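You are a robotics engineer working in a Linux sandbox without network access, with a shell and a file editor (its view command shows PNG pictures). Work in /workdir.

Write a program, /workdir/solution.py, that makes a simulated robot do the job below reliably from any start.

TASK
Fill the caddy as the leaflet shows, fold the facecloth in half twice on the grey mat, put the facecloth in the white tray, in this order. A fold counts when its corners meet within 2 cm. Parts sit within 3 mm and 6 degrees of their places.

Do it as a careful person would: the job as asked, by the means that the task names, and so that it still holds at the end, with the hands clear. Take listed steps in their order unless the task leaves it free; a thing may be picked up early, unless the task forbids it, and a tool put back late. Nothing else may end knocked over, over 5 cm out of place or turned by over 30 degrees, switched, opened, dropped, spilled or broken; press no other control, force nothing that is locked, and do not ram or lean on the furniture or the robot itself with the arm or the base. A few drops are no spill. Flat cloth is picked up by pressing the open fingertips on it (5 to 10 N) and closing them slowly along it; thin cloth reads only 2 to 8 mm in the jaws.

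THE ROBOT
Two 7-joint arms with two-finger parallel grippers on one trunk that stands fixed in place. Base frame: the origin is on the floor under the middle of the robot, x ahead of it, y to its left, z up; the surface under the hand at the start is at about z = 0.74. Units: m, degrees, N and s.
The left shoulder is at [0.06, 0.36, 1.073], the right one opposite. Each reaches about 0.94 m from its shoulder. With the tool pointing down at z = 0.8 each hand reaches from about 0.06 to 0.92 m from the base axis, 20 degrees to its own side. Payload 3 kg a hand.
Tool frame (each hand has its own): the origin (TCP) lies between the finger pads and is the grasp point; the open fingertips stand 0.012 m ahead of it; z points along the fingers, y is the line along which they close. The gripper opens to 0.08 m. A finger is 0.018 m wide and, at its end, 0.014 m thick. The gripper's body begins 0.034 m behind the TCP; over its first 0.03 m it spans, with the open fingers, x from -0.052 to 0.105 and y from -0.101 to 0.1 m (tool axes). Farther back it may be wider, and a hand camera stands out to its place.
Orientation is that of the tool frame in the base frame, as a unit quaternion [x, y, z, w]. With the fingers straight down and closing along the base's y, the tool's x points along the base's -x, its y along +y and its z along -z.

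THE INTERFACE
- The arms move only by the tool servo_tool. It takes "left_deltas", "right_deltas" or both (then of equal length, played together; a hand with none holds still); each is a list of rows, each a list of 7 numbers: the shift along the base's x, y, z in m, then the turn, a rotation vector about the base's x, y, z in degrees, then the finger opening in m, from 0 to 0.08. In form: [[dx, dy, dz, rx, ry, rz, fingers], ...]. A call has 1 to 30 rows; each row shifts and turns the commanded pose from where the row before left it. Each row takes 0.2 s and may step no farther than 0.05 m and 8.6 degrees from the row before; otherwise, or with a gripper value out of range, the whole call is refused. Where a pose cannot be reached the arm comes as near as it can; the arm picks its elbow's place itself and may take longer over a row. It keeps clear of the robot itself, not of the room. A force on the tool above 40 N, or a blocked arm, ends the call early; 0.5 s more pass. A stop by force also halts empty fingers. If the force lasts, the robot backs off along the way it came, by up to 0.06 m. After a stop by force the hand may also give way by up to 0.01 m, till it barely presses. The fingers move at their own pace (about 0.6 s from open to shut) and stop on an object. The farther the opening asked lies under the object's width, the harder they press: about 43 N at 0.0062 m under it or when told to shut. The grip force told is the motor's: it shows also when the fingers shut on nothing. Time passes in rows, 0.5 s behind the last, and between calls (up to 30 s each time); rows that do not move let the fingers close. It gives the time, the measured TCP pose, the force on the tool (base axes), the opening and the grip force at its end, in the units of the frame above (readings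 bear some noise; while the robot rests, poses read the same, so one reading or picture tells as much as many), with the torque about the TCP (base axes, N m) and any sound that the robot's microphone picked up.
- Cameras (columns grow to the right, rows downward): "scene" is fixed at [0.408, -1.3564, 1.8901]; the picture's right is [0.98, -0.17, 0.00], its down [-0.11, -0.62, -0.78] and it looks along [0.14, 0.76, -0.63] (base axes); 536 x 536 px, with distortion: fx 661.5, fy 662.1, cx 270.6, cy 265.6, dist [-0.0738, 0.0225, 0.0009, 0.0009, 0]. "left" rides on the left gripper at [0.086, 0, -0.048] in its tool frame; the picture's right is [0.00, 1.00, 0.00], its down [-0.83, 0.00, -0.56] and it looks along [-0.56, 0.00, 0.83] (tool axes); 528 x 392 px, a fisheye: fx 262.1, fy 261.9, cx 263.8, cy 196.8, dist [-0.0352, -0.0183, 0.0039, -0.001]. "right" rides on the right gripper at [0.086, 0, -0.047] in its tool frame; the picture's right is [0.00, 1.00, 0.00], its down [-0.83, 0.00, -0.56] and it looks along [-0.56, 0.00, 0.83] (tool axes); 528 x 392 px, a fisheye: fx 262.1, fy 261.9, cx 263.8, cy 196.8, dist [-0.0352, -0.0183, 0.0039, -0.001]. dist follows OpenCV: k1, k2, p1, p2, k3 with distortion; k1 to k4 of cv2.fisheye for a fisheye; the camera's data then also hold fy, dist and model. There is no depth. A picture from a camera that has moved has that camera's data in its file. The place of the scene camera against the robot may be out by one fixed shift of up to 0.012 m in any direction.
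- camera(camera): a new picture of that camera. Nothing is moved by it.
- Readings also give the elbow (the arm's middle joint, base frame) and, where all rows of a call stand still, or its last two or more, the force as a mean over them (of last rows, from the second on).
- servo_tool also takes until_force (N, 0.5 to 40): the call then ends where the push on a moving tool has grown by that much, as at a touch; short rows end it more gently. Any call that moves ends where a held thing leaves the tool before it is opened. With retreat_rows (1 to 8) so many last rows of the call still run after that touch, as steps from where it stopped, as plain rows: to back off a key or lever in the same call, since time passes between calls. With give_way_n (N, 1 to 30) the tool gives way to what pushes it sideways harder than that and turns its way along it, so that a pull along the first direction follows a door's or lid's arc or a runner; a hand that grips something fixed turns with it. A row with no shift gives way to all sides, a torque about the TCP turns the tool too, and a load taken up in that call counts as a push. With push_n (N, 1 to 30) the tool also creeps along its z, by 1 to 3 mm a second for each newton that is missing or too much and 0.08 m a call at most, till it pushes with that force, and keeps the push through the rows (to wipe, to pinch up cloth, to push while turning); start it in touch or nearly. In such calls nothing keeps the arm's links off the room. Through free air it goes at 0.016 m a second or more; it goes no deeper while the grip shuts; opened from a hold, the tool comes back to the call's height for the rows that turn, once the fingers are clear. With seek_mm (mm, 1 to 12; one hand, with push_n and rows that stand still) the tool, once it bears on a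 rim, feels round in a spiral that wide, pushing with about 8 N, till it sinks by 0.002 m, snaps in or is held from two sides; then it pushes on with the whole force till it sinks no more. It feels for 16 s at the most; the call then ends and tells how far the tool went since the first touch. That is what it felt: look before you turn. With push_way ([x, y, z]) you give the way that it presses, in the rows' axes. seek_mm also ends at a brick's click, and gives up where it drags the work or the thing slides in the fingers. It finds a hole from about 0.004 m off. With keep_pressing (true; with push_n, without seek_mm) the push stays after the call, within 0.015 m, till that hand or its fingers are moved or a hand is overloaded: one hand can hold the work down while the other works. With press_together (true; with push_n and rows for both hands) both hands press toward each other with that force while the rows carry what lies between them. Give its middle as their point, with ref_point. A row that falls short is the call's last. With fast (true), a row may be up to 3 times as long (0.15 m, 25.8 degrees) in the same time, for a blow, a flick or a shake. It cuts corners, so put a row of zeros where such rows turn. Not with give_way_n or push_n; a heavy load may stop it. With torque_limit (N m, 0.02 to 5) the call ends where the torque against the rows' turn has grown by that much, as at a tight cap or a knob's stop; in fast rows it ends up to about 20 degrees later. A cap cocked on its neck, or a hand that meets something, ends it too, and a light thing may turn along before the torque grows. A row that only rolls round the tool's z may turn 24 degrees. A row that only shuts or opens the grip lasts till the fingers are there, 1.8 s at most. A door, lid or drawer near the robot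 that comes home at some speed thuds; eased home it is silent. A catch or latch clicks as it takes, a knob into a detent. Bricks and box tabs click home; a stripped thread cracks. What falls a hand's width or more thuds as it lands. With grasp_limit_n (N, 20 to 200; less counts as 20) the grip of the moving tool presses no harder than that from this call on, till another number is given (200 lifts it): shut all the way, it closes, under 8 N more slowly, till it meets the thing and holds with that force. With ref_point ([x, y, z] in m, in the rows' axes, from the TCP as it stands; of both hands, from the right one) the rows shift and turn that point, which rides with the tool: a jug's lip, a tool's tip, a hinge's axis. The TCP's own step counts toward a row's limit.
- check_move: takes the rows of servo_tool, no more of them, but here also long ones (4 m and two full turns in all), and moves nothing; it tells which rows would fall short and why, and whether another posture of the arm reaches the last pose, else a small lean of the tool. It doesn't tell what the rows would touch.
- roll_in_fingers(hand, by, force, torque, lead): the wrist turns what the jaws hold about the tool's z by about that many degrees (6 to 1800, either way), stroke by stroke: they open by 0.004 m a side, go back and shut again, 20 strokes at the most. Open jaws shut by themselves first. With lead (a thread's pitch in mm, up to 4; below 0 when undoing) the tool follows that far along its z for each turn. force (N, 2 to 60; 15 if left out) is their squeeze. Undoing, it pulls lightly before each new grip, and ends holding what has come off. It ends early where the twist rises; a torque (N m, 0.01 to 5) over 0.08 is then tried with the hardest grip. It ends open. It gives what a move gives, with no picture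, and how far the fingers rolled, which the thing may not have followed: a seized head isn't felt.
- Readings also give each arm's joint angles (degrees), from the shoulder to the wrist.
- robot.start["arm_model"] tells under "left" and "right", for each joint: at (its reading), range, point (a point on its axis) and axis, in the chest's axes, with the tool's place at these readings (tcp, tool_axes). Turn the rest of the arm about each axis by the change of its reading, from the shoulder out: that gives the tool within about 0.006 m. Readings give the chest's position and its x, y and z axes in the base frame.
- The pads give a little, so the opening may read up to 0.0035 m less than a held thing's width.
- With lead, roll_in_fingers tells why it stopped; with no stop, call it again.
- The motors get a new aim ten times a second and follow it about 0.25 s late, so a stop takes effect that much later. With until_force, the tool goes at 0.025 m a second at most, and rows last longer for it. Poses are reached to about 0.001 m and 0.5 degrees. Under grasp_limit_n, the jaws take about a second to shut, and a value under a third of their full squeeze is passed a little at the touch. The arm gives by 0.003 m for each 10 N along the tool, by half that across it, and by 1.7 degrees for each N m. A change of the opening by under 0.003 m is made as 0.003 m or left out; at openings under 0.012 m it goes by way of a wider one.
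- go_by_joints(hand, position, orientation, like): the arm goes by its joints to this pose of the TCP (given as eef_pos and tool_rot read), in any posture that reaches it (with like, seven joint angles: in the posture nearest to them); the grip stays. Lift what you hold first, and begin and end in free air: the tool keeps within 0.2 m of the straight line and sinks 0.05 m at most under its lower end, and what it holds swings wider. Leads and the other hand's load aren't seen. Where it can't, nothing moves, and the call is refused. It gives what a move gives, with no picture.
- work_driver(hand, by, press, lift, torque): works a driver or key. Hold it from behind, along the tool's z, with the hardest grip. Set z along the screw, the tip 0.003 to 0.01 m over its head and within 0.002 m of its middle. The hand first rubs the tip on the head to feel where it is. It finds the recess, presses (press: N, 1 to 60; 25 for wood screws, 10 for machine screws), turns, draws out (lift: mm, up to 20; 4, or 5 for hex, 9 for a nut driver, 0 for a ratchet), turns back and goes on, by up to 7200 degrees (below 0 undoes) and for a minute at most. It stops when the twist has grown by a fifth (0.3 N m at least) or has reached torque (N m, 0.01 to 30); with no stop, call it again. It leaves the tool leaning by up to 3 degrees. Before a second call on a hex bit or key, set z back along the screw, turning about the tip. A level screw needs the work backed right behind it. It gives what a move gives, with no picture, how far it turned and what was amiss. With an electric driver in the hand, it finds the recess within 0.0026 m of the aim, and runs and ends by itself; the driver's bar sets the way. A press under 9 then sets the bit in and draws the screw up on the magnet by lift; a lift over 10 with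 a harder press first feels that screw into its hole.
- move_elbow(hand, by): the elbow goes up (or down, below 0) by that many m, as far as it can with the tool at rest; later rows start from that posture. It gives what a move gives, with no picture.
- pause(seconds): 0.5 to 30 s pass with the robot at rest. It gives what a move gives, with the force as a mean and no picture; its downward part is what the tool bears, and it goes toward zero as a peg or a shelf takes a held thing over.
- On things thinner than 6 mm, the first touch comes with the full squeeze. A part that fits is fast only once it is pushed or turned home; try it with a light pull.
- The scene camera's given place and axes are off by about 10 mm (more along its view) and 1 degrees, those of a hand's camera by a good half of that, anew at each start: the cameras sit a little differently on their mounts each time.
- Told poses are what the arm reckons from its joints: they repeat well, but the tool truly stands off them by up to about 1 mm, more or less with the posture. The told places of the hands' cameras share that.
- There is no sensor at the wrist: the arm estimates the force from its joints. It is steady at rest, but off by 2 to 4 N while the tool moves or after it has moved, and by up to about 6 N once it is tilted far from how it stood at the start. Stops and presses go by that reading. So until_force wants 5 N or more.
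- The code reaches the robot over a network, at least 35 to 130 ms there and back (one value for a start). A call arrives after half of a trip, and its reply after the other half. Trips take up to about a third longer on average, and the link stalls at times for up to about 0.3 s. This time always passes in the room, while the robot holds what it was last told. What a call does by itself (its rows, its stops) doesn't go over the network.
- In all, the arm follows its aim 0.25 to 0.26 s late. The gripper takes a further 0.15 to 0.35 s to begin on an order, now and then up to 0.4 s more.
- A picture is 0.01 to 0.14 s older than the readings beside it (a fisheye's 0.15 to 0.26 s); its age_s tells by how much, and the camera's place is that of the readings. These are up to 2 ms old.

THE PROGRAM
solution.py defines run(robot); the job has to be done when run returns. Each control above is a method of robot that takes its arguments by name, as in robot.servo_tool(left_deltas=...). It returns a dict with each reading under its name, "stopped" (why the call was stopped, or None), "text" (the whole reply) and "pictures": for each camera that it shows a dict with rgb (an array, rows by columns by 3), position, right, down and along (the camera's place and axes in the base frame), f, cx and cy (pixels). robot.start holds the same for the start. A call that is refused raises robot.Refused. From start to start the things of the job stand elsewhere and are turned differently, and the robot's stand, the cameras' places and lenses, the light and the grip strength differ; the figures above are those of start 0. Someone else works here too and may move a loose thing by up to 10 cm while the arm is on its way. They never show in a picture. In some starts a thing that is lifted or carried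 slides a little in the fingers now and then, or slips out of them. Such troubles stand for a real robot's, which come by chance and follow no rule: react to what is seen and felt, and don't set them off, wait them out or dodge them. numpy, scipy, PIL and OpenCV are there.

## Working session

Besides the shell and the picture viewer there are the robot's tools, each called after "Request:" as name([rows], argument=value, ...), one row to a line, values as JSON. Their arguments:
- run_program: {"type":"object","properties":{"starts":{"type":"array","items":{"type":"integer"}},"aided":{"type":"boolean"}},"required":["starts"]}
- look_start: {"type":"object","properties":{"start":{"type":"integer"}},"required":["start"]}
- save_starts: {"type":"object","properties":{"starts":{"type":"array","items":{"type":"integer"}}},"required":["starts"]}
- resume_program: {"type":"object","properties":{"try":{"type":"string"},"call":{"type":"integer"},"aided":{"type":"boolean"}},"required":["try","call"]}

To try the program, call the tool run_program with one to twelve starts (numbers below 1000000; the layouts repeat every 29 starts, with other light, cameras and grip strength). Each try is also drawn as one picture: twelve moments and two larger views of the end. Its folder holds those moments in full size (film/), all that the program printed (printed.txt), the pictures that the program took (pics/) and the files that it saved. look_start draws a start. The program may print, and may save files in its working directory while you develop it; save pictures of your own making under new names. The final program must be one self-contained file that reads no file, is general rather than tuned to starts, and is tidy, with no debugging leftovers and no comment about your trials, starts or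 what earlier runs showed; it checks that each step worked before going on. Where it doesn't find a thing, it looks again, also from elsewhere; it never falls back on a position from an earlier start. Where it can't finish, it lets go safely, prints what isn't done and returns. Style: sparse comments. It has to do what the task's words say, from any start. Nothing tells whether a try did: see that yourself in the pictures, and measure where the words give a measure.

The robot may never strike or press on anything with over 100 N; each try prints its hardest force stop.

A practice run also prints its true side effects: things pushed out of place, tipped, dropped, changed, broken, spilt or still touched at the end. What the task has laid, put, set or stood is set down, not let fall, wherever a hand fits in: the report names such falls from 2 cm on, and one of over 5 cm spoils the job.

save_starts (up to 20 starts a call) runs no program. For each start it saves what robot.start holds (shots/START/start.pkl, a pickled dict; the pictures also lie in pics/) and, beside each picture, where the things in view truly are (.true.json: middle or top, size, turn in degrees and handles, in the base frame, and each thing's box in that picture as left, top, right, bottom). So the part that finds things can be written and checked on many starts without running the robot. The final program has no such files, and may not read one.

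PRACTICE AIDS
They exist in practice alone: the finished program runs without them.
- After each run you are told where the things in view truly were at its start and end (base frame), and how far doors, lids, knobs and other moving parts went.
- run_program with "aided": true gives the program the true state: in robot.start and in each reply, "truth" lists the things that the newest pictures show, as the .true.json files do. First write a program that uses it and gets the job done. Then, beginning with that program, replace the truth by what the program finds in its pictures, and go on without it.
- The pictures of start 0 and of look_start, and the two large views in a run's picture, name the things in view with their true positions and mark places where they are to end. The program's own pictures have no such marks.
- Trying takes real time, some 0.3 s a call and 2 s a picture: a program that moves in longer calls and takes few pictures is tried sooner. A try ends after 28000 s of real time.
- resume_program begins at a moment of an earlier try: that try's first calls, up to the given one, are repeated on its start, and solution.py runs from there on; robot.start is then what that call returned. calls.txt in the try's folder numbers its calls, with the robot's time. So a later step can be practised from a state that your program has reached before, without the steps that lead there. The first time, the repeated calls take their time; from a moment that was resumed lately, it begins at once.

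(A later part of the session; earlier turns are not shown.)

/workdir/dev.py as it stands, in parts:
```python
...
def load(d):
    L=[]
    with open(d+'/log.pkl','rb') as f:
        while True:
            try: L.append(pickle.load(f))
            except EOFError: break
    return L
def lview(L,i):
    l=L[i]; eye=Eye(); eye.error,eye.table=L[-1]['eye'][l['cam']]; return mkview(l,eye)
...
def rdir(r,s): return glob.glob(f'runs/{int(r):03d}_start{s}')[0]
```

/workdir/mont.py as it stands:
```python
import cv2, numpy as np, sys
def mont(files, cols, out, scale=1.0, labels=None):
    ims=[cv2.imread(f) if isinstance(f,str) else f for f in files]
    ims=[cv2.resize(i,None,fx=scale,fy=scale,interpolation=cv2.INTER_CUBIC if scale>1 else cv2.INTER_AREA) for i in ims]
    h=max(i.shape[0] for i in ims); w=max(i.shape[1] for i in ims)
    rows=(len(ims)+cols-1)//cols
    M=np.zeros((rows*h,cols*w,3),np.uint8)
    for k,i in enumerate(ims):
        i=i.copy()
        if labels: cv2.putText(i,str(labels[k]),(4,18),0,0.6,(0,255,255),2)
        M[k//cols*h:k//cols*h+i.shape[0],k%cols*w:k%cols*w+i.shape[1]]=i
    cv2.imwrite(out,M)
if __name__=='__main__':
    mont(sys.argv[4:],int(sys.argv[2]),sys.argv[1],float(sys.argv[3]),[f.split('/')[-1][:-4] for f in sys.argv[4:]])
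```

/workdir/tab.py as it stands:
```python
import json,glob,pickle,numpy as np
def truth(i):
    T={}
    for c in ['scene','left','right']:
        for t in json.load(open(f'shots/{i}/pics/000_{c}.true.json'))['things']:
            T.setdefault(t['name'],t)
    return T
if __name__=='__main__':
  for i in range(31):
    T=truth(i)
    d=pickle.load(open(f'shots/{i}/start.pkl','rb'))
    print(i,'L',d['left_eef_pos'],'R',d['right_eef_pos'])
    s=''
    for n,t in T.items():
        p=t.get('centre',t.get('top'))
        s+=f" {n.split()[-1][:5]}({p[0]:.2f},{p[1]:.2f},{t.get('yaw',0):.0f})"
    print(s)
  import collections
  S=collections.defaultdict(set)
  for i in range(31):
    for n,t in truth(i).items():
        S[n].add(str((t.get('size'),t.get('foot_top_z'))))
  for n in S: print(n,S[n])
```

```bash
cd /workdir && cat src/50_caddy.py src/90_run.py tail.py dev.py
```

```text
ORDER = ('bottle', 'jar', 'tub', 'block', 'lid', 'brush', 'dropper', 'bowl')
CRUISE = 0.885
IN_HAND = (0.004, 0.004, 0, 3, 3, 3)
SLID = (0.006, 0.006, 0.006, 6, 6, 6)
FROM_NEARBY = (0.01, 0.01, 0.001, 0.3, 0.3, 5)


class Bench:
    """What stands on the table, and the steps that fill the caddy."""

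    def __init__(self, arms):
        self.arms = arms
        self.things = {name: Thing(name) for name in SHAPES}
        self.caddy, self.mat, self.tray = (self.things[name] for name in ('caddy', 'mat', 'tray'))
        self.found, self.seated = set(), []

    def others(self, *names):
        return [self.things[name] for name in self.things if name in self.found - {'mat', *names}]

    def park(self, hand):
        p = self.arms.aim[hand][0]
        self.arms.move({hand: [(at(p, max(p[2], 0.93)), None, None),
                               ((0.5, 0.42 * SIDE[hand], 1.0), attitude(), 0.08)]})

    def view_from(self, hand, p, yaw=0):
        """A picture from a pose, or from as near to it as the arm reaches."""
        p, q, now = np.array(p, float), attitude(yaw), self.arms.aim[hand][0]
        p -= unit(at(p - shoulder(hand), 0)) * max(0, 0.005 - spare_reach(hand, p, q))
        self.arms.move({hand: [(at(now, max(now[2], CRUISE)), None, None), (at(p, max(p[2], CRUISE)), q, 0.08),
                               (p, None, None)]}, rest=1)
        return self.arms.look(hand)

    def free_places(self, thing, low, high, step=0.007):
        places = grid(low, high, step, thing.p[2])
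        return places[gap(places + 0.002 * UP, self.others(thing.name)) > 0.006]

    def survey_left(self):
        views = [self.view_from('left', p, yaw) for p, yaw in
                 (((0.68, 0.5, 1.0), -65), ((0.58, 0.34, 1.02), 0), ((0.68, 0.24, 1.0), 65))]
        places = grid((0.58, 0.0), (0.95, 0.62), 0.014)
        search(self.caddy, views, places, 0.014)
        views += [self.view_from('left', at(self.caddy.p + (-0.03, -0.01 * side, 0), 0.89), 65 * side)
                  for side in (1, 0, -1)]
        calibrate(self.arms.eyes['left'], views, self.caddy, places, (180, (0, 180)))
        if self.caddy.support < 0.6:
            raise Trouble('the caddy was not found')
        self.found.add('caddy')
        for name in ('bottle', 'block', 'bowl', 'dropper', 'brush', 'tub', 'jar'):
            thing = self.things[name]
            if locate(thing, views[:3], self.free_places(thing, (0.5, -0.05), (0.92, 0.74)), 0.007, self.others(name)):
                self.found.add(name)

    def survey_right(self):
        views = [self.view_from('right', p, yaw) for p, yaw in
                 (((0.6, -0.22, 1.02), 0), ((0.68, -0.33, 0.98), 65), ((0.62, -0.02, 1.0), -55))]
        places = grid((0.6, -0.32), (0.86, 0.2), 0.014)
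        search(self.mat, views, places, 0.014, 1)
        views += [self.view_from('right', at(self.mat.p + by, 0.91), yaw) for by, yaw in
                  (((-0.06, -0.1, 0), -25), ((-0.03, -0.16, 0), 60))]
        calibrate(self.arms.eyes['right'], views, self.mat, places, (1, (0,)))
        if self.mat.support < 0.3:
            raise Trouble('the mat was not found')
        self.found.add('mat')
        beside = grid((0.58, -0.7), (1.0, self.mat.p[1] - 0.22), 0.012)
        if locate(self.tray, views, beside, 0.012):
            self.found.add('tray')
        lid = self.things['lid']
        if locate(lid, views, self.free_places(lid, (0.5, -0.68), (0.9, 0.05)), 0.007, self.others('lid')):
            self.found.add('lid')

    def find_again(self, hand, thing):
        """Look for a thing from above, near where it was and then from farther round."""
        centre = thing.p if thing.name in self.found else np.array([0.66, 0.33 * SIDE[hand], TABLE])
        for reach, height, yaw in ((0.16, 0.93, 0), (0.2, 0.96, 60), (0.35, 1.02, -60)):
            view = self.view_from(hand, at(centre[:2] - heading(yaw) * 0.04, height), yaw)
            places = self.free_places(thing, centre - reach, centre + reach, 0.006)
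            if locate(thing, [view], places, 0.006, self.others(thing.name)):
                self.found.add(thing.name)
                return
        raise Trouble(f'the {thing.name} was not found')

    def is_there(self, thing, views):
        """Fit a thing near where it is thought to be; gives whether it is there."""
        before = thing.p, thing.q
        fit([thing], views, ON_TABLE, (10, 5, 2), self.others(thing.name))
        if thing.support > 0.3 and likeness(thing, views[:1], thing.p[None], thing.yaw)[0] > 0.25:
            return True
        thing.p, thing.q = before
        return False

    def back_edge(self):
        return max(self.caddy.world(self.caddy.pieces[0].rings[0])[:, 0].max(), self.mat.p[0] + 0.17) + 0.015

    def take(self, hand, thing, goal):
        """Grip a thing. Gives the planned attitude for setting it down, or None if it has to be found again."""
        arms = self.arms
        around = self.others(thing.name, 'jar' if thing.name == 'lid' and goal.p[2] > 0.77 else '')
        _, grip, _, (_, p, q, _), (_, _, q_put, _) = plan_transfer(hand, thing, goal, around, self.back_edge())
        planned, offset, turn = thing.p, p - thing.p, thing.yaw
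        hover, now = thing.p[2] + thing.height + 0.028, arms.aim[hand][0]
        arms.travel({hand: [(at(now, max(now[2], CRUISE)), None, None), (at(p, CRUISE), q, grip[1] + 0.024)]})
        arms.travel({hand: [(at(p, hover), None, None)]}, step=0.02, rest=2)
        views = [arms.look(hand)]
        if not self.is_there(thing, views) or np.linalg.norm(thing.p - planned) > 0.008:
            return None
        q = spin(wrap(thing.yaw - turn, thing.period) if thing.period else 0) * q
        arms.travel({hand: [(at(thing.p + offset, hover), q, None)]})
        blocked = arms.go(hand, thing.p + offset, step=0.005, rest=1, until_force=9)
        views.insert(0, arms.look(hand))
        planned = thing.p
        if blocked or not self.is_there(thing, views[:1]) or np.linalg.norm(thing.p - planned) > 0.005:
            return None
        fit([thing], views, ON_TABLE, (3, 2), self.others(thing.name))
        arms.shift(hand, thing.p + offset - arms.pose(hand)[0], rest=1)
        soft = thing.name == 'block'
        arms.go(hand, opening=grip[1] - 0.005 if soft else 0, rest=5, grasp_limit_n=30)
        if abs(arms.opening(hand) - grip[1]) > 0.007:
            arms.go(hand, opening=grip[1] + 0.024, rest=3)
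            return None
        self.width = arms.opening(hand)
        self.note_hold(hand, thing)
        return q_put

    def note_hold(self, hand, thing):
        p, q = self.arms.pose(hand)
        self.hold = q.inv().apply(thing.p - p), q.inv() * thing.q

    def follow(self, hand, thing):
        """Move the held thing's model with the hand."""
        p, q = self.arms.pose(hand)
        thing.p, thing.q = p + q.apply(self.hold[0]), q * self.hold[1]

    def measure_hold(self, hand, thing, view):
        """Fit the held thing in a picture; gives whether it is still in the fingers."""
        others, fits = self.others(thing.name), []
        for slack, reaches in ((IN_HAND, (6, 3, 2)), (SLID, (14, 8, 4, 2))):
            self.follow(hand, thing)
            fit([thing], [view], slack, reaches, others)
            fits.append((thing.support, thing.p, thing.q))
        slid = abs(fits[1][1][2] - fits[0][1][2]) > 0.0012 and fits[1][0] > fits[0][0] + 0.05
        thing.support, thing.p, thing.q = fits[int(slid)]
        if thing.support > 0.2:
            self.note_hold(hand, thing)
        self.follow(hand, thing)
        return abs(self.arms.opening(hand) - self.width) < 0.004

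    def line_up(self, hand, thing, goal, height):
        """The tool's pose that has the held thing upright over goal, with its foot at a height."""
        self.follow(hand, thing)
        p, q = self.arms.pose(hand)
        fix = Rot.from_rotvec(np.cross(thing.q.apply(UP), UP) * max(0, 1 - 0.7 / max(thing.tilt, 0.1)))
        if thing.period:
            fix = spin(wrap(goal.yaw - thing.yaw, thing.period)) * fix
        p_aim, q_aim = self.arms.aim[hand]
        return at(goal.p, height) + fix.apply(p - thing.p) + p_aim - p, fix * q_aim

    def carry(self, hand, thing, goal, q, height):
        arms = self.arms
        p = goal.p - q.apply(self.hold[0])
        rise = p[2] - goal.p[2]
        cruise = max(0.85 + rise, CRUISE)
        arms.travel({hand: [(at(arms.aim[hand][0], cruise), None, None), (at(p, cruise), q, None)]}, step=0.03)
        arms.travel({hand: [(at(p, height + rise), None, None)]}, step=0.02, rest=2)

    def let_go(self, hand):
        arms = self.arms
        arms.go(hand, opening=self.width + 0.011, rest=4)
        arms.shift(hand, 0.055 * UP, step=0.014, rest=1)

    def seat(self, thing, q):
        """Bring the held thing to its place in the caddy and let go; gives whether it got there."""
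        arms, hand = self.arms, 'left'
        goal = seat_of(thing.name, self.caddy)
        rim = goal.p[2] + (7 if thing.name == 'lid' else POCKETS[thing.name][3]) / 1000
        self.carry(hand, thing, goal, q, rim + 0.014)
        for attempt in range(4):
            for height in (0.004, 0.002) if attempt == 0 else (0.002,):
                view = arms.look(hand)
                if not self.measure_hold(hand, thing, view):
                    return False
                caddy = Thing('caddy', self.caddy.p, self.caddy.q)
                fit([caddy], [view], FROM_NEARBY, (6, 3, 2), self.others('caddy'))
                goal = seat_of(thing.name, caddy)
                trace('over', thing.name, (thing.p - goal.p) * 1000, thing.tilt, thing.support, caddy.support, (caddy.p - self.caddy.p) * 1000, self.hold[0] * 1000)
                arms.go(hand, *self.line_up(hand, thing, goal, rim + height), step=0.005, rest=2)
            self.caddy.p, self.caddy.q = at(caddy.p, TABLE), spin(caddy.yaw)
            arms.go(hand, *self.line_up(hand, thing, goal, goal.p[2] - 0.002), step=0.003, rest=1, until_force=6)
            self.follow(hand, thing)
            trace('down', thing.name, (thing.p - goal.p) * 1000, rim - goal.p[2])
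            if thing.p[2] < rim - 0.003:
                break
            if attempt >= 2:
                arms.go(hand, rest=12, push_n=8, seek_mm=3)
                self.follow(hand, thing)
                if thing.p[2] < rim - 0.003:
                    break
            arms.shift(hand, 0.003 * UP, rest=2)
        else:
            raise Trouble(f'the {thing.name} does not go into its place')
        self.let_go(hand)
        thing.p, thing.q = goal.p, goal.q
        self.seated.append(thing.name)
        arms.look(hand)
        return True

    def pass_lid(self):
        """Set the lid down on the cloth, where both hands reach."""
        arms, lid = self.arms, self.things['lid']
        goal = Thing('lid', (self.mat.p[0] - 0.05, np.clip(0, self.mat.p[1] - 0.06, self.mat.p[1] + 0.07), TABLE + 0.005))
        for _ in range(4):
            q = self.take('right', lid, goal) if 'lid' in self.found else None
            if q is not None:
                self.carry('right', lid, goal, q, goal.p[2] + 0.008)
                arms.shift('right', -0.012 * UP, step=0.003, rest=1, until_force=5)
                self.follow('right', lid)
                trace('lid at', lid.p)
                lid.p, lid.q = at(lid.p, goal.p[2]), goal.q
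                self.let_go('right')
                self.park('right')
                return
            self.find_again('right', lid)
        raise Trouble('the lid could not be picked up')

    def fill_caddy(self):
        for name in ORDER:
            thing = self.things[name]
            if name == 'lid':
                self.park('left')
                self.pass_lid()
            for _ in range(5):
                q = self.take('left', thing, seat_of(name, self.caddy)) if name in self.found else None
                if q is not None and self.seat(thing, q):
                    break
                trace('again', name, q is not None)
                self.find_again('left', thing)
            else:
                raise Trouble(f'the {name} could not be picked up')


def run(robot):
    bench = Bench(Arms(robot))
    bench.survey_right()
    bench.park('right')
    bench.survey_left()
    bench.fill_caddy()
    bench.park('left')


import pickle, inspect, traceback
np.set_printoptions(precision=2,suppress=True,linewidth=200)
_LOG=[]; _T=[0.0]; _B=[None]
def trace(*a):
    with open('out.txt','a') as f: print(f'{_T[0]:.1f}',*[round(float(x),3) if isinstance(x,(float,np.floating)) else x for x in a],file=f)
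class _Spy:
    def __init__(s,r): s.r=r; s.start=r.start; s.st=r.start; s.n=0
    def __getattr__(s,name):
        def call(**k):
            a=getattr(s.r,name)(**k); s.n+=1; st=[f.function for f in inspect.stack(0)[1:6]]
            who=next((f for f in st if f not in('look','move','go','travel','shift','<listcomp>','<dictcomp>')),'')
            if name=='camera':
                b=_B[0]; fr=[f.frame.f_locals for f in inspect.stack(0)[1:6]]; th=next((f['thing'].name for f in fr if isinstance(f.get('thing'),Thing)),'')
                _LOG.append(dict(tag=who,thing=th,n=s.n,cam=k['camera'],pic=a['pictures'][k['camera']],st={u:v for u,v in s.st.items() if u not in('pictures','truth')},truth=a.get('truth'),
                   eye={h:(e.error,e.table) for h,e in b.arms.eyes.items()},things={n:(t.p,t.q.as_quat()) for n,t in b.things.items() if n in b.found},hold=(b.hold[0],b.hold[1].as_quat()) if hasattr(b,'hold') else None))
                with open('log.pkl','ab') as f: pickle.dump(_LOG[-1],f)
                trace('  pic',len(_LOG)-1,'call',s.n,who,th)
            elif 'time' in a:
                s.st=a; _T[0]=a['time']
                if name!='servo_tool' or a['stopped'] or 'until_force' in k or 'push_n' in k or 'grasp_limit_n' in k:
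                    trace('  call',s.n,who,*[f"{h[0]} {a[h+'_eef_pos']} F{a[h+'_contact_force']} op{a[h+'_opening']} g{a[h+'_grip_force']}" for h in HANDS if h+'_deltas' in k],(a['stopped'] or '')[:60])
            return a
        return call
_init=Bench.__init__
def _i(s,*a): _B[0]=s; _init(s,*a)
Bench.__init__=_i
_run=run
def run(robot):
    try: _run(_Spy(robot))
    except Exception: trace(traceback.format_exc()); print(traceback.format_exc()[-300:])
import glob,pickle,sys,time,json
exec(''.join(open(f).read() for f in sorted(glob.glob('/workdir/src/*.py'))))
from mont import mont
from tab import truth as truth0
NAMES={'bottle':'hand mist bottle','jar':'cotton pad jar','block':'buffer block','tub':'hand balm tub','bowl':'finger bowl','dropper':'cuticle oil dropper','brush':'scrubbing brush','lid':'wooden jar lid','caddy':'manicure caddy','mat':'grey mat','tray':'tray'}
def mkview(l,eye):
    h=l['cam']; st=l['st']
    v=View(l['pic'],eye,(np.array(st[h+'_eef_pos']),Rot.from_quat(st[h+'_tool_rot'])),st[h+'_opening']); v.tag=l['tag']; return v
def truths(d,L):
    T=truth0(int(d.split('start')[1])%29)
    for l in L:
        for t in l.get('truth') or []: T.setdefault(t['name'],t)
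    return T
def tthing(T,n):
    t=T[NAMES[n]]; c=t.get('centre',t.get('top')); return Thing(n,at(c,t['foot_top_z'][0] if 'foot_top_z' in t else TABLE),spin(t['yaw']+(90 if n=='mat' else 0)))
def draw(v,things,others=(),S=3,reach=3,box=None,pad=15):
    im=cv2.resize(v.rgb[...,::-1].astype(np.uint8),None,fx=S,fy=S,interpolation=cv2.INTER_CUBIC)
    hid=cv2.resize(v.clear,None,fx=S,fy=S,interpolation=cv2.INTER_NEAREST)==0; im[hid,0]=im[hid,0]//2+100
    sc=v.paint([*things,*others]); A=[]
    for t in things:
        for pc in t.pieces:
            _,uv,n=v.contour(t,pc); A.append(uv)
            for u in uv: cv2.circle(im,tuple(np.round((u+.5)*S-.5).astype(int).tolist()),0,(0,0,255),-1)
        loc,uv,n,k=v.edges(t,sc,reach)
        for u in uv: cv2.circle(im,tuple(np.round((u+.5)*S-.5).astype(int).tolist()),1,(0,255,0),-1)
    if box is None:
        A=np.vstack(A); box=[*(A.min(0)-pad).clip(0),*(A.max(0)+pad)]
    b=(np.array(box)*S).astype(int); im=im[b[1]:b[3],b[0]:b[2]]
    return cv2.rotate(np.ascontiguousarray(im),cv2.ROTATE_180)
np.set_printoptions(precision=2,suppress=True,linewidth=200)
def trace(*a): print(*a)
def load(d):
    L=[]
    with open(d+'/log.pkl','rb') as f:
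        while True:
            try: L.append(pickle.load(f))
            except EOFError: break
    return L
def lview(L,i):
    l=L[i]; eye=Eye(); eye.error,eye.table=L[-1]['eye'][l['cam']]; return mkview(l,eye)
def lthings(l): return {n:Thing(n,p,Rot.from_quat(q)) for n,(p,q) in l['things'].items()}
def rdir(r,s): return glob.glob(f'runs/{int(r):03d}_start{s}')[0]
```

```bash
cd /workdir && cat t1.py mont.py tab.py && ls runs | tail -15 && ls v
```

```text
from dev import *
for d in sorted(glob.glob('runs/040*')):
    L=pickle.load(open(d+'/log.pkl','rb')); T=truths(d,L); t0=time.time()
    eye=Eye(); VV=[mkview(l,eye) for l in L if l['cam']=='left']; VV=[VV[i] for i in (5,0,1,2,3,4)]
    b=Bench(None); it=iter(VV); b.view_from=lambda *a:next(it); b.arms=type('A',(),{'eyes':{'left':eye}}); b.survey_left(); o=d[-2:]
    for n in b.found:
        t=b.things[n]; tt=tthing(T,n); o+=f" {n[:4]} {np.linalg.norm(t.p-tt.p)*1000:.1f} {t.support:.2f}"+(f" {wrap(t.yaw-tt.yaw,t.period):.0f}" if t.period else '')+' |'
    print(o,len(b.found),f'{time.time()-t0:.1f}')
import cv2, numpy as np, sys
def mont(files, cols, out, scale=1.0, labels=None):
    ims=[cv2.imread(f) if isinstance(f,str) else f for f in files]
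    ims=[cv2.resize(i,None,fx=scale,fy=scale,interpolation=cv2.INTER_CUBIC if scale>1 else cv2.INTER_AREA) for i in ims]
    h=max(i.shape[0] for i in ims); w=max(i.shape[1] for i in ims)
    rows=(len(ims)+cols-1)//cols
    M=np.zeros((rows*h,cols*w,3),np.uint8)
    for k,i in enumerate(ims):
        i=i.copy()
        if labels: cv2.putText(i,str(labels[k]),(4,18),0,0.6,(0,255,255),2)
        M[k//cols*h:k//cols*h+i.shape[0],k%cols*w:k%cols*w+i.shape[1]]=i
    cv2.imwrite(out,M)
if __name__=='__main__':
    mont(sys.argv[4:],int(sys.argv[2]),sys.argv[1],float(sys.argv[3]),[f.split('/')[-1][:-4] for f in sys.argv[4:]])
import json,glob,pickle,numpy as np
def truth(i):
    T={}
    for c in ['scene','left','right']:
        for t in json.load(open(f'shots/{i}/pics/000_{c}.true.json'))['things']:
            T.setdefault(t['name'],t)
    return T
if __name__=='__main__':
  for i in range(31):
    T=truth(i)
    d=pickle.load(open(f'shots/{i}/start.pkl','rb'))
    print(i,'L',d['left_eef_pos'],'R',d['right_eef_pos'])
    s=''
    for n,t in T.items():
        p=t.get('centre',t.get('top'))
        s+=f" {n.split()[-1][:5]}({p[0]:.2f},{p[1]:.2f},{t.get('yaw',0):.0f})"
    print(s)
  import collections
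  S=collections.defaultdict(set)
  for i in range(31):
    for n,t in truth(i).items():
        S[n].add(str((t.get('size'),t.get('foot_top_z'))))
  for n in S: print(n,S[n])
037_start25
038_start25
039_start25
040_start31
040_start32
040_start34
040_start35
040_start36
040_start37
040_start38
040_start40
040_start45
040_start49
040_start54
040_start56
a.png
b.png
cal.pkl
cal5.pkl
calR.pkl
```

Request:
run_program(starts=[0,4], aided=true)

```text
start 0: the program ran to its end; ended at 363 s after 219 calls; force stops 0; side effects: mc brush is still touched; picture: runs/041_start0/film.png
truly, at the start (base frame, m): manicure caddy middle [0.792, 0.342, 0.752], turned 83.0 degrees; hand mist bottle middle [0.736, 0.498, 0.783], turned 88.0 degrees; cotton pad jar middle [0.603, 0.276, 0.765], turned -163.0 degrees; buffer block middle [0.83, 0.144, 0.782], turned -1.0 degrees; hand balm tub middle [0.605, 0.152, 0.766], turned -49.0 degrees; finger bowl middle [0.561, 0.355, 0.757], turned -81.0 degrees; cuticle oil dropper middle [0.676, 0.507, 0.775], turned 61.0 degrees; scrubbing brush middle [0.7, 0.133, 0.752], turned 173.0 degrees; wooden jar lid middle [0.529, -0.31, 0.753], turned 125.0 degrees; facecloth middle [0.693, -0.086, 0.743], its own corners [[0.53, 0.054, 0.743], [0.563, -0.246, 0.743], [0.845, -0.221, 0.743], [0.813, 0.078, 0.744]], 100% lying open; grey mat top [0.695, -0.06, 0.74], turned -90.0 degrees; tray top [0.736, -0.393, 0.744], turned -90.0 degrees; white tray middle [0.736, -0.393, 0.755], turned -90.0 degrees
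truly, at the end (base frame, m): manicure caddy middle [0.792, 0.342, 0.752], turned 83.0 degrees; hand mist bottle middle [0.75, 0.262, 0.794], turned 65.0 degrees; cotton pad jar middle [0.76, 0.323, 0.777], turned -109.0 degrees; buffer block middle [0.763, 0.372, 0.797], turned -95.0 degrees; hand balm tub middle [0.772, 0.433, 0.778], turned -17.0 degrees; finger bowl middle [0.561, 0.355, 0.757], turned -81.0 degrees; cuticle oil dropper middle [0.676, 0.507, 0.775], turned 61.0 degrees; scrubbing brush middle [0.833, 0.398, 0.778], turned 84.0 degrees; wooden jar lid middle [0.76, 0.322, 0.808], turned -129.0 degrees; facecloth middle [0.693, -0.086, 0.743], its own corners [[0.53, 0.054, 0.743], [0.563, -0.246, 0.743], [0.845, -0.221, 0.743], [0.813, 0.078, 0.744]], 100% lying open; grey mat top [0.695, -0.06, 0.74], turned -90.0 degrees; tray top [0.736, -0.393, 0.744], turned -90.0 degrees; white tray middle [0.736, -0.393, 0.755], turned -90.0 degrees
  File "solution.py", line 848, in fill_caddy
    if q is not None and self.seat(thing, q):
                         ~~~~~~~~~^^^^^^^^^^
  File "solution.py", line 815, in seat
    raise Trouble(f'the {thing.name} does not go into its place')
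<run_path>.Trouble: the brush does not go into its place

start 4: the program ran to its end; ended at 351 s after 210 calls; force stops 0; side effects: none; picture: runs/041_start4/film.png
truly, at the start (base frame, m): manicure caddy middle [0.838, 0.264, 0.752], turned -82.0 degrees; hand mist bottle middle [0.747, 0.463, 0.783], turned -152.0 degrees; cotton pad jar middle [0.683, 0.312, 0.765], turned -131.0 degrees; buffer block middle [0.675, 0.214, 0.782], turned -89.0 degrees; hand balm tub middle [0.672, 0.156, 0.766], turned -79.0 degrees; finger bowl middle [0.633, 0.425, 0.757], turned -60.0 degrees; cuticle oil dropper middle [0.595, 0.354, 0.775], turned -76.0 degrees; scrubbing brush middle [0.604, 0.239, 0.752], turned 94.0 degrees; wooden jar lid middle [0.675, -0.409, 0.753], turned -178.0 degrees; facecloth middle [0.73, -0.085, 0.743], its own corners [[0.572, 0.06, 0.743], [0.594, -0.24, 0.743], [0.878, -0.225, 0.743], [0.856, 0.075, 0.744]], 100% lying open; grey mat top [0.745, -0.06, 0.74], turned -90.0 degrees; tray top [0.892, -0.377, 0.744], turned -60.0 degrees; white tray middle [0.892, -0.377, 0.755], turned -60.0 degrees
truly, at the end (base frame, m): manicure caddy middle [0.837, 0.262, 0.752], turned -82.0 degrees; hand mist bottle middle [0.858, 0.351, 0.794], turned -160.0 degrees; cotton pad jar middle [0.864, 0.289, 0.777], turned -26.0 degrees; buffer block middle [0.918, 0.233, 0.774], turned -82.0 degrees; hand balm tub middle [0.881, 0.18, 0.778], turned -146.0 degrees; finger bowl middle [0.794, 0.33, 0.778], turned -102.0 degrees; cuticle oil dropper middle [0.8, 0.267, 0.787], turned -70.0 degrees; scrubbing brush middle [0.811, 0.195, 0.772], turned 98.0 degrees; wooden jar lid middle [0.864, 0.289, 0.808], turned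 -148.0 degrees; facecloth middle [0.73, -0.085, 0.743], its own corners [[0.572, 0.06, 0.743], [0.594, -0.24, 0.743], [0.878, -0.225, 0.743], [0.856, 0.075, 0.744]], 100% lying open; grey mat top [0.745, -0.06, 0.74], turned -90.0 degrees; tray top [0.892, -0.377, 0.744], turned -60.0 degrees
```

```bash
cd /workdir && grep -v '  pic' runs/041_start0/out.txt | cut -c1-190 | head -70; echo; grep -v '  pic' runs/041_start4/out.txt | cut -c1-190
```

```text
55.9   call 28 take l [0.7353, 0.4981, 0.8148] F[0.3, 0.9, 0.7] op0.0421 g0.0 
60.0   call 31 take l [0.7363, 0.498, 0.8157] F[-0.1, 1.0, 0.9] op0.0184 g25.5 
64.8 over bottle [-0.18  0.34 26.83] 0.894 0.5 0.994 [-0.07 -0.39  0.26] [ 0.43  0.44 75.7 ]
66.9 over bottle [ 0.76  0.33 14.34] 0.126 0.587 0.957 [-0.22 -0.71  0.23] [-0.19  0.11 77.37]
70.5   call 38 seat l [0.7501, 0.2613, 0.8272] F[-0.2, 1.6, 0.0] op0.0184 g25.3 
70.5 down bottle [ 0.66  0.13 -2.06] 0.012
82.1   call 46 take l [0.6013, 0.276, 0.783] F[0.7, 0.0, 0.9] op0.0742 g0.0 
86.2   call 49 take l [0.6004, 0.276, 0.7826] F[0.1, 1.1, 0.3] op0.049 g26.2 
91.0 over jar [ 2.43  2.33 23.6 ] 1.421 0.531 0.956 [ 0.31  0.41 -0.44] [-8.51  0.01 44.99]
92.8 over jar [ 0.24  0.21 17.12] 1.069 0.461 0.949 [ 0.42  0.22 -0.85] [-8.74 -0.08 44.96]
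95.9   call 56 seat l [0.7561, 0.3212, 0.8059] F[-0.3, 0.2, -0.8] op0.049 g26.1 stopped in row 5 (left hand): the force on the tool changed 
95.9 down jar [0.28 0.1  9.29] 0.013
108.4   call 64 take l [0.6043, 0.1524, 0.784] F[-1.0, 0.6, -0.6] op0.0598 g0.1 
112.4   call 67 take l [0.6054, 0.1523, 0.7842] F[-0.5, 0.5, -0.6] op0.0364 g24.9 
117.8 over tub [-0.49 -0.37 26.95] 0.34 0.921 0.947 [ 0.13  0.82 -1.19] [-0.29 -0.18 44.2 ]
119.6 over tub [-0.34 -0.3  16.6 ] 0.139 0.913 0.942 [ 0.48  1.11 -1.31] [-0.22  0.08 44.2 ]
123.5   call 74 seat l [0.7702, 0.4331, 0.796] F[-0.1, 0.1, 0.3] op0.0364 g25.2 stopped in row 7 (left hand): the force on the tool changed 
123.5 down tub [-0.15  0.29  0.5 ] 0.013
135.2   call 82 take l [0.8305, 0.1433, 0.8117] F[0.0, 0.4, 0.0] op0.05 g0.1 
138.6   call 85 take l [0.8305, 0.1434, 0.8119] F[0.0, 0.6, 0.3] op0.0169 g28.0 stopped in row 2 (left hand): the held thing left the tool; 
140.2 again block False
149.0   call 93 take l [0.8308, 0.1445, 0.8115] F[-0.4, -0.2, 1.1] op0.049 g0.0 
152.3   call 96 take l [0.8307, 0.1432, 0.8121] F[0.0, 0.0, 0.5] op0.0169 g29.6 stopped in row 3 (left hand): the held thing left the tool; 
153.9 again block False
163.2   call 104 take l [0.8299, 0.1438, 0.8109] F[0.4, 0.7, 0.7] op0.049 g0.2 
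166.6   call 107 take l [0.8308, 0.1427, 0.8126] F[-0.3, 0.6, 0.2] op0.0169 g29.0 stopped in row 3 (left hand): the held thing left the tool; 
168.4 again block False
177.8   call 115 take l [0.8296, 0.1437, 0.8112] F[0.4, -0.4, 0.4] op0.049 g0.0 
181.3   call 118 take l [0.8305, 0.1422, 0.8125] F[-0.7, 0.0, -0.1] op0.0169 g28.5 stopped in row 3 (left hand): the held thing left the tool; 
182.9 again block False
191.9   call 126 take l [0.8301, 0.1425, 0.8114] F[0.0, 0.0, 0.0] op0.049 g0.0 
196.3   call 129 take l [0.8313, 0.1431, 0.8127] F[-0.4, 0.6, 0.0] op0.0205 g6.9 
202.2 over block [  0.03 -15.95  29.99] 1.312 0.435 0.89 [-0.7  -0.73 -0.2 ] [-9.57  2.23 73.8 ]
204.5 over block [-0.15  0.09 19.76] 0.711 0.733 0.976 [-0.67 -0.82 -0.28] [-9.49  2.08 73.79]
207.4   call 136 seat l [0.7654, 0.4005, 0.8366] F[0.5, 1.1, -0.3] op0.0205 g7.2 stopped in row 3 (left hand): the force on the tool changed 
207.4 down block [ 0.05 -0.21 16.16] 0.016
208.6 over block [ 0.39  0.12 19.04] 0.818 0.667 0.942 [ 0.02  0.12 -0.48] [-9.29  1.98 73.78]
211.7   call 140 seat l [0.7659, 0.4006, 0.8366] F[-0.2, 0.2, -0.1] op0.0205 g7.4 stopped in row 4 (left hand): the force on the tool changed 
211.7 down block [ 0.49  0.02 16.24] 0.016
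212.9 over block [-0.14  0.32 18.49] 0.168 0.667 0.962 [-0.16 -0.21 -0.44] [-9.17  1.29 73.77]
215.9   call 144 seat l [0.7657, 0.4003, 0.8367] F[0.1, -0.1, -0.5] op0.0205 g7.1 stopped in row 3 (left hand): the force on the tool changed 
215.9 down block [-0.24  0.12 16.39] 0.016
233.1   call 145 seat l [0.7667, 0.3997, 0.8315] F[-3.9, 2.4, 9.0] op0.0209 g8.7 
248.8   call 154 take r [0.5302, -0.3103, 0.7687] F[-0.8, 0.9, 2.0] op0.0367 g0.1 
253.2   call 157 take r [0.5293, -0.3101, 0.7689] F[-1.1, 0.8, 1.3] op0.013 g28.4 
261.1   call 160 pass_lid r [0.6473, -0.0005, 0.7732] F[0.3, -0.9, 0.0] op0.013 g28.6 stopped in row 5 (right hand): the force on the tool changed
261.1 lid at [ 0.65 -0.    0.74]
278.0   call 168 take l [0.6492, -0.0016, 0.7737] F[-0.2, 0.9, 0.2] op0.0382 g0.1 
282.1   call 171 take l [0.6482, -0.0013, 0.774] F[-0.5, 0.8, -0.2] op0.013 g28.1 
287.6 over lid [-0.51  2.44 22.14] 11.871 0.733 0.995 [ 0.65  0.06 -0.77] [-1.21  1.28 29.  ]
289.6 over lid [-0.61  0.44 11.61] 0.726 0.0 0.966 [ 0.97 -0.04 -0.4 ] [-1.21  1.28 29.  ]
292.6   call 178 seat l [0.7617, 0.3274, 0.8288] F[-0.4, 0.7, -0.1] op0.013 g27.7 stopped in row 4 (left hand): the force on the tool changed 
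292.6 down lid [1.12 0.23 5.51] 0.007
293.8 over lid [ 0.21 -0.24  8.72] 0.667 0.0 0.989 [-0.2   0.2  -0.61] [-1.21  1.28 29.  ]
296.9   call 182 seat l [0.7609, 0.3273, 0.8282] F[-0.7, 0.6, 0.8] op0.013 g27.8 stopped in row 4 (left hand): the force on the tool changed 
296.9 down lid [ 0.51 -0.04  5.12] 0.008
298.1 over lid [0.3  0.41 7.93] 0.667 0.0 0.972 [ 0.03 -0.51 -0.65] [-1.21  1.28 29.  ]
301.2   call 186 seat l [0.7609, 0.3275, 0.8269] F[-0.5, 0.8, -0.4] op0.013 g28.1 stopped in row 5 (left hand): the force on the tool changed 
301.2 down lid [0.5  0.61 3.83] 0.008
312.9   call 194 take l [0.6801, 0.1352, 0.7661] F[-0.7, 0.9, -0.7] op0.045 g0.1 
317.2   call 197 take l [0.6791, 0.1354, 0.7665] F[-0.9, 0.5, -0.5] op0.0184 g28.3 
323.6 over brush [-0.27 -0.97 21.27] 1.14 0.647 0.973 [-0.66 -0.15  3.64] [-20.81  -0.06  26.54]
325.7 over brush [-0.01  0.36 12.18] 1.231 0.569 0.949 [-0.89 -0.34  6.  ] [-20.73  -0.13  26.54]
329.0   call 204 seat l [0.8351, 0.4199, 0.7961] F[0.6, 0.4, 8.4] op0.0184 g28.0 stopped in row 4 (left hand): the force on the tool changed 
329.0 down brush [-0.23 -0.06 10.71] 0.005
330.4 over brush [-0.52  0.64 13.66] 0.572 0.547 0.99 [0.27 0.34 3.8 ] [-20.16  -0.19  26.53]
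333.6   call 208 seat l [0.8351, 0.4193, 0.7971] F[0.1, 0.8, 7.4] op0.0184 g27.9 stopped in row 4 (left hand): the force on the tool changed 
333.6 down brush [-0.2  -0.1  12.31] 0.005
334.9 over brush [-0.94  0.22 13.3 ] 1.729 0.529 0.961 [-0.01 -0.47  5.89] [-20.44  -0.88  26.52]
338.1   call 212 seat l [0.8356, 0.4199, 0.7964] F[-2.4, 0.3, 8.9] op0.0184 g28.3 stopped in row 4 (left hand): the force on the tool changed 

56.9   call 28 take l [0.7482, 0.462, 0.8159] F[0.3, -0.1, 2.1] op0.042 g0.0 
60.6   call 31 take l [0.7482, 0.462, 0.816] F[0.4, -0.3, 2.2] op0.0185 g20.9 
65.3 over bottle [-0.06 -1.66 26.09] 0.848 0.551 0.993 [ 0.25  1.09 -0.34] [ 7.06  0.87 75.67]
67.4 over bottle [-0.01 -0.38 16.43] 0.744 0.55 0.995 [ 0.23  1.3  -0.62] [ 7.28  0.75 75.65]
71.2   call 38 seat l [0.859, 0.3525, 0.8269] F[0.5, 0.1, 2.5] op0.0185 g21.0 
71.2 down bottle [-0.01  0.72 -0.67] 0.012
83.8   call 46 take l [0.6817, 0.3129, 0.783] F[-0.6, -1.7, 1.7] op0.0735 g0.1 
87.5   call 49 take l [0.682, 0.3131, 0.7817] F[-0.2, -2.5, 1.3] op0.0488 g21.3 
93.6 over jar [ 0.19 -0.1  26.76] 0.052 0.038 1.0 [ 0.1  -0.41 -0.47] [ 7.64  0.19 41.  ]
95.7 over jar [-0.07 -0.19 16.43] 0.052 0.109 0.987 [ 0.26 -0.33 -0.52] [ 7.64  0.19 41.  ]
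98.8   call 56 seat l [0.865, 0.289, 0.8047] F[0.3, 0.3, 1.0] op0.0488 g21.4 stopped in row 4 (left hand): the force on the tool changed 
98.8 down jar [-0.21 -1.1  11.33] 0.012
100.0 over jar [ 0.14  0.23 14.39] 0.052 0.008 0.987 [ 0.09 -0.12 -0.58] [ 7.64  0.19 41.  ]
103.9   call 60 seat l [0.865, 0.2892, 0.7938] F[1.0, -0.3, 0.8] op0.0488 g21.0 stopped in row 7 (left hand): the force on the tool changed 
103.9 down jar [-0.3  -0.78  0.49] 0.012
116.1   call 68 take l [0.6726, 0.1565, 0.7841] F[0.8, -0.9, 1.6] op0.0597 g0.1 
119.8   call 71 take l [0.6729, 0.157, 0.7845] F[0.9, -0.7, 1.6] op0.0362 g21.1 
125.0 over tub [-0.96  1.21 26.49] 0.485 0.769 0.986 [ 0.52 -0.82  0.07] [15.22  0.01 41.82]
127.1 over tub [ 0.21 -0.13 16.82] 0.364 0.724 0.99 [ 0.27 -0.97  0.31] [15.21 -0.12 41.82]
130.9   call 78 seat l [0.8821, 0.1806, 0.7964] F[0.2, -1.7, 2.6] op0.0362 g20.7 stopped in row 7 (left hand): the force on the tool changed 
130.9 down tub [ 0.47 -0.34  0.22] 0.012
142.5   call 86 take l [0.6757, 0.2135, 0.8117] F[1.1, -1.5, 1.3] op0.0473 g0.1 
146.2   call 89 take l [0.6755, 0.2135, 0.8118] F[1.2, -1.4, 1.3] op0.0215 g5.0 
150.9 over block [ 0.98  0.3  30.12] 4.375 0.736 0.992 [-0.07  0.59  0.09] [11.23  1.17 70.92]
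153.5 over block [-1.85 -0.72 20.23] 1.923 0.755 0.996 [ 0.13  0.74 -0.23] [11.06  1.64 70.95]
156.1   call 96 seat l [0.8764, 0.2275, 0.8352] F[0.8, 0.4, 2.6] op0.0217 g4.9 stopped in row 4 (left hand): the force on the tool changed 
156.1 down block [-2.31  0.89 15.85] 0.016
157.4 over block [-3.02 -0.4  17.72] 1.196 0.755 1.0 [ 0.05 -0.19 -0.14] [11.1   1.38 70.94]
160.3   call 100 seat l [0.8762, 0.2275, 0.8347] F[1.3, -0.8, 0.1] op0.0215 g4.6 stopped in row 5 (left hand): the force on the tool changed 
160.3 down block [-2.71  0.66 15.32] 0.016
161.6 over block [-3.87  0.59 17.8 ] 0.797 0.75 1.0 [-0.06  0.04 -0.12] [11.88  1.25 70.85]
164.4   call 104 seat l [0.8766, 0.2276, 0.834] F[0.9, -2.8, -0.9] op0.0215 g4.7 stopped in row 4 (left hand): the force on the tool changed 
164.4 down block [-2.86  0.34 14.57] 0.016
169.9   call 105 seat l [0.8767, 0.228, 0.8287] F[1.4, -1.9, -0.2] op0.0215 g4.6 stopped in row 13 (left hand): it sank and bears again, or i
187.3   call 114 take r [0.674, -0.4094, 0.7683] F[0.5, 0.4, 1.3] op0.0372 g0.1 
191.1   call 117 take r [0.674, -0.4094, 0.7697] F[0.7, 0.2, 2.4] op0.013 g20.8 
199.3   call 120 pass_lid r [0.6956, 0.0013, 0.7731] F[-0.8, 0.8, 4.7] op0.013 g20.9 
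199.3 lid at [0.7  0.   0.74]
216.4   call 128 take l [0.6966, 0.0017, 0.7746] F[0.6, -1.9, 1.1] op0.0367 g0.0 
220.3   call 131 take l [0.6958, 0.0022, 0.7737] F[1.4, -2.0, 0.9] op0.013 g21.3 
225.9 over lid [-0.91  1.39 21.87] 0.82 0.64 0.992 [-0.26  0.26 -0.47] [ 3.73 -1.23 28.48]
228.0 over lid [ 3.07 -1.48  9.8 ] 1.518 0.75 0.996 [-0.27  0.21 -0.12] [ 1.08 -0.32 30.02]
231.4   call 138 seat l [0.8641, 0.2907, 0.8237] F[0.7, -1.6, 1.0] op0.013 g20.7 
231.4 down lid [-0.05  0.44 -1.32] 0.007
240.2 again brush False
250.5   call 151 take l [0.6155, 0.1803, 0.7663] F[0.1, -0.8, 1.5] op0.0798 g0.0 
254.2   call 154 take l [0.6155, 0.1815, 0.7663] F[-0.5, -0.9, 3.5] op0.0633 g21.4 
259.1 over brush [-1.59  0.39 20.95] 9.601 0.609 0.984 [ 0.08 -0.71 -0.13] [ 0.37 -0.41 26.36]
261.2 over brush [-0.08  0.75  4.09] 3.328 0.448 0.874 [ 0.46 -0.45 -0.54] [ 0.97 -0.2  32.88]
264.8   call 161 seat l [0.8063, 0.197, 0.787] F[0.1, -2.0, 2.4] op0.0633 g20.8 stopped in row 5 (left hand): the force on the tool changed 
264.8 down brush [ 0.57 -0.05 -1.94] 0.007
277.4   call 169 take l [0.5961, 0.354, 0.795] F[-1.1, -2.5, 0.6] op0.0393 g0.0 
281.2   call 172 take l [0.5961, 0.354, 0.7954] F[-1.0, -2.6, 1.7] op0.015 g20.8 
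286.1 over dropper [ 3.31 -0.31 21.43] 6.432 0.74 0.974 [-0.49  0.36  0.11] [-1.44 -0.27 60.  ]
288.2 over dropper [-0.48  0.31 16.76] 1.017 0.608 0.946 [-0.07  0.64 -0.16] [-1.46 -0.22 60.  ]
291.6   call 179 seat l [0.7947, 0.2683, 0.8195] F[0.7, -0.7, 0.2] op0.015 g21.1 stopped in row 5 (left hand): the force on the tool changed 
291.6 down dropper [0.61 0.07 8.5 ] 0.013
303.6   call 187 take l [0.6322, 0.4253, 0.7762] F[1.4, -0.4, 0.0] op0.0798 g0.1 
307.3   call 190 take l [0.6306, 0.4257, 0.7763] F[1.8, -0.4, -0.1] op0.0545 g21.1 
311.9 over bowl [ 0.25 -0.03 22.54] 0.917 0.494 0.95 [-0.43 -0.17  0.78] [ 3.55 -0.05 36.13]
314.1 over bowl [-0.22  0.62 13.02] 1.346 0.483 0.963 [-0.31 -0.13  0.49] [ 4.32  0.7  36.06]
317.2   call 197 seat l [0.7956, 0.3319, 0.8002] F[-0.1, -1.1, 1.9] op0.0545 g20.7 stopped in row 4 (left hand): the force on the tool changed 
317.2 down bowl [-0.38 -0.03  8.73] 0.009
318.5 over bowl [ 0.64 -1.06 11.73] 0.608 0.488 0.949 [-0.02 -0.11  0.65] [ 3.    0.27 36.16]
321.6   call 201 seat l [0.7952, 0.3333, 0.8001] F[-0.4, -0.6, 1.3] op0.0545 g20.9 stopped in row 3 (left hand): the force on the tool changed 
321.6 down bowl [0.29 0.45 8.53] 0.009
322.8 over bowl [-0.22  0.6  11.66] 2.089 0.477 0.948 [0.12 0.23 0.4 ] [ 3.54  0.34 36.12]
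325.9   call 205 seat l [0.7961, 0.3329, 0.8004] F[-1.1, 1.0, 1.2] op0.0545 g21.1 stopped in row 3 (left hand): the force on the tool changed 
325.9 down bowl [-0.17 -0.07  9.07] 0.009
343.1   call 206 seat l [0.7898, 0.3339, 0.7943] F[-7.6, 0.4, 9.5] op0.0545 g20.7 
```

View /workdir/runs/041_start4/film.png

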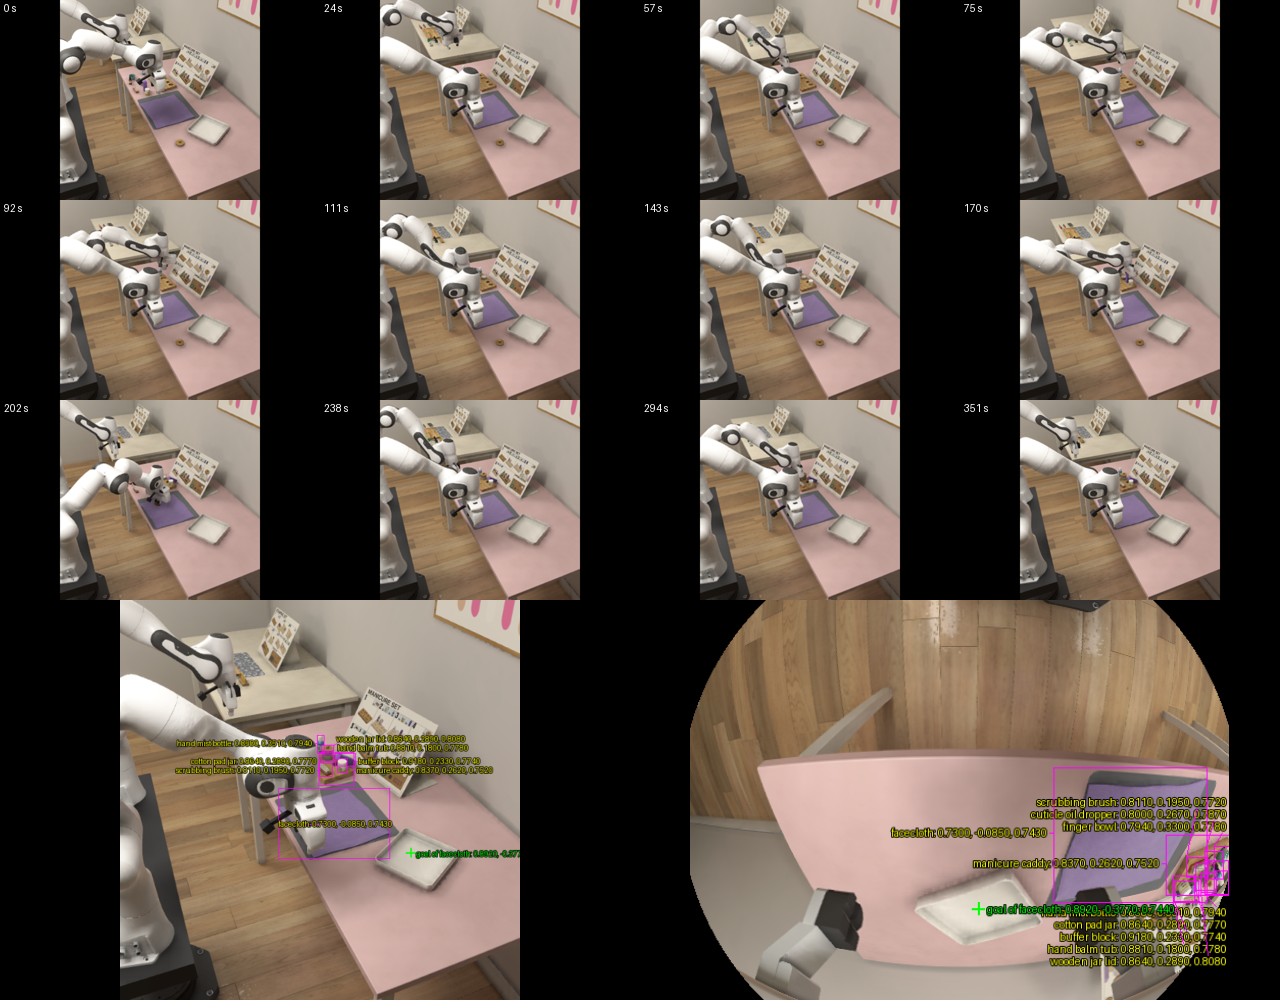

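```bash
cd /workdir && cat > sv.py <<'EOF'
from dev import *
# sv.py run start idx... : overlay of the held/target thing and caddy
def truthings(l):
    T={t['name']:t for t in l['truth'] or []}
    return T
if __name__=='__main__':
    d=rdir(sys.argv[1],sys.argv[2]); L=load(d); ims=[]
    raw='raw' in sys.argv
    for i in [int(a) for a in sys.argv[3:] if a.isdigit()]:
        v=lview(L,i); l=L[i]; im=v.rgb[...,::-1].astype(np.uint8)[120:370,130:400]
        ims.append(cv2.rotate(cv2.resize(im,None,fx=1.6,fy=1.6,interpolation=cv2.INTER_CUBIC),cv2.ROTATE_180))
    mont(ims,3,'v/a.png')
EOF
grep '  pic' runs/041_start4/out.txt | awk '{printf "%s:%s:%s ", $3,$6,$7}'; python3 sv.py 41 4 17 18 19 30 31 34
```

```text
0:view_from: 1:view_from: 2:view_from: 3:view_from: 4:view_from: 5:view_from: 6:view_from: 7:view_from: 8:view_from: 9:view_from: 10:view_from: 11:take:bottle 12:take:bottle 13:seat:bottle 14:seat:bottle 15:seat:bottle 16:take:jar 17:take:jar 18:seat:jar 19:seat:jar 20:seat:jar 21:seat:jar 22:take:tub 23:take:tub 24:seat:tub 25:seat:tub 26:seat:tub 27:take:block 28:take:block 29:seat:block 30:seat:block 31:seat:block 32:seat:block 33:seat:block 34:take:lid 35:take:lid 36:take:lid 37:take:lid 38:seat:lid 39:seat:lid 40:seat:lid 41:take:brush 42:view_from:brush 43:take:brush 44:take:brush 45:seat:brush 46:seat:brush 47:seat:brush 48:take:dropper 49:take:dropper 50:seat:dropper 51:seat:dropper 52:seat:dropper 53:take:bowl 54:take:bowl 55:seat:bowl 56:seat:bowl 57:seat:bowl 58:seat:bowl 59:seat:bowl 
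```

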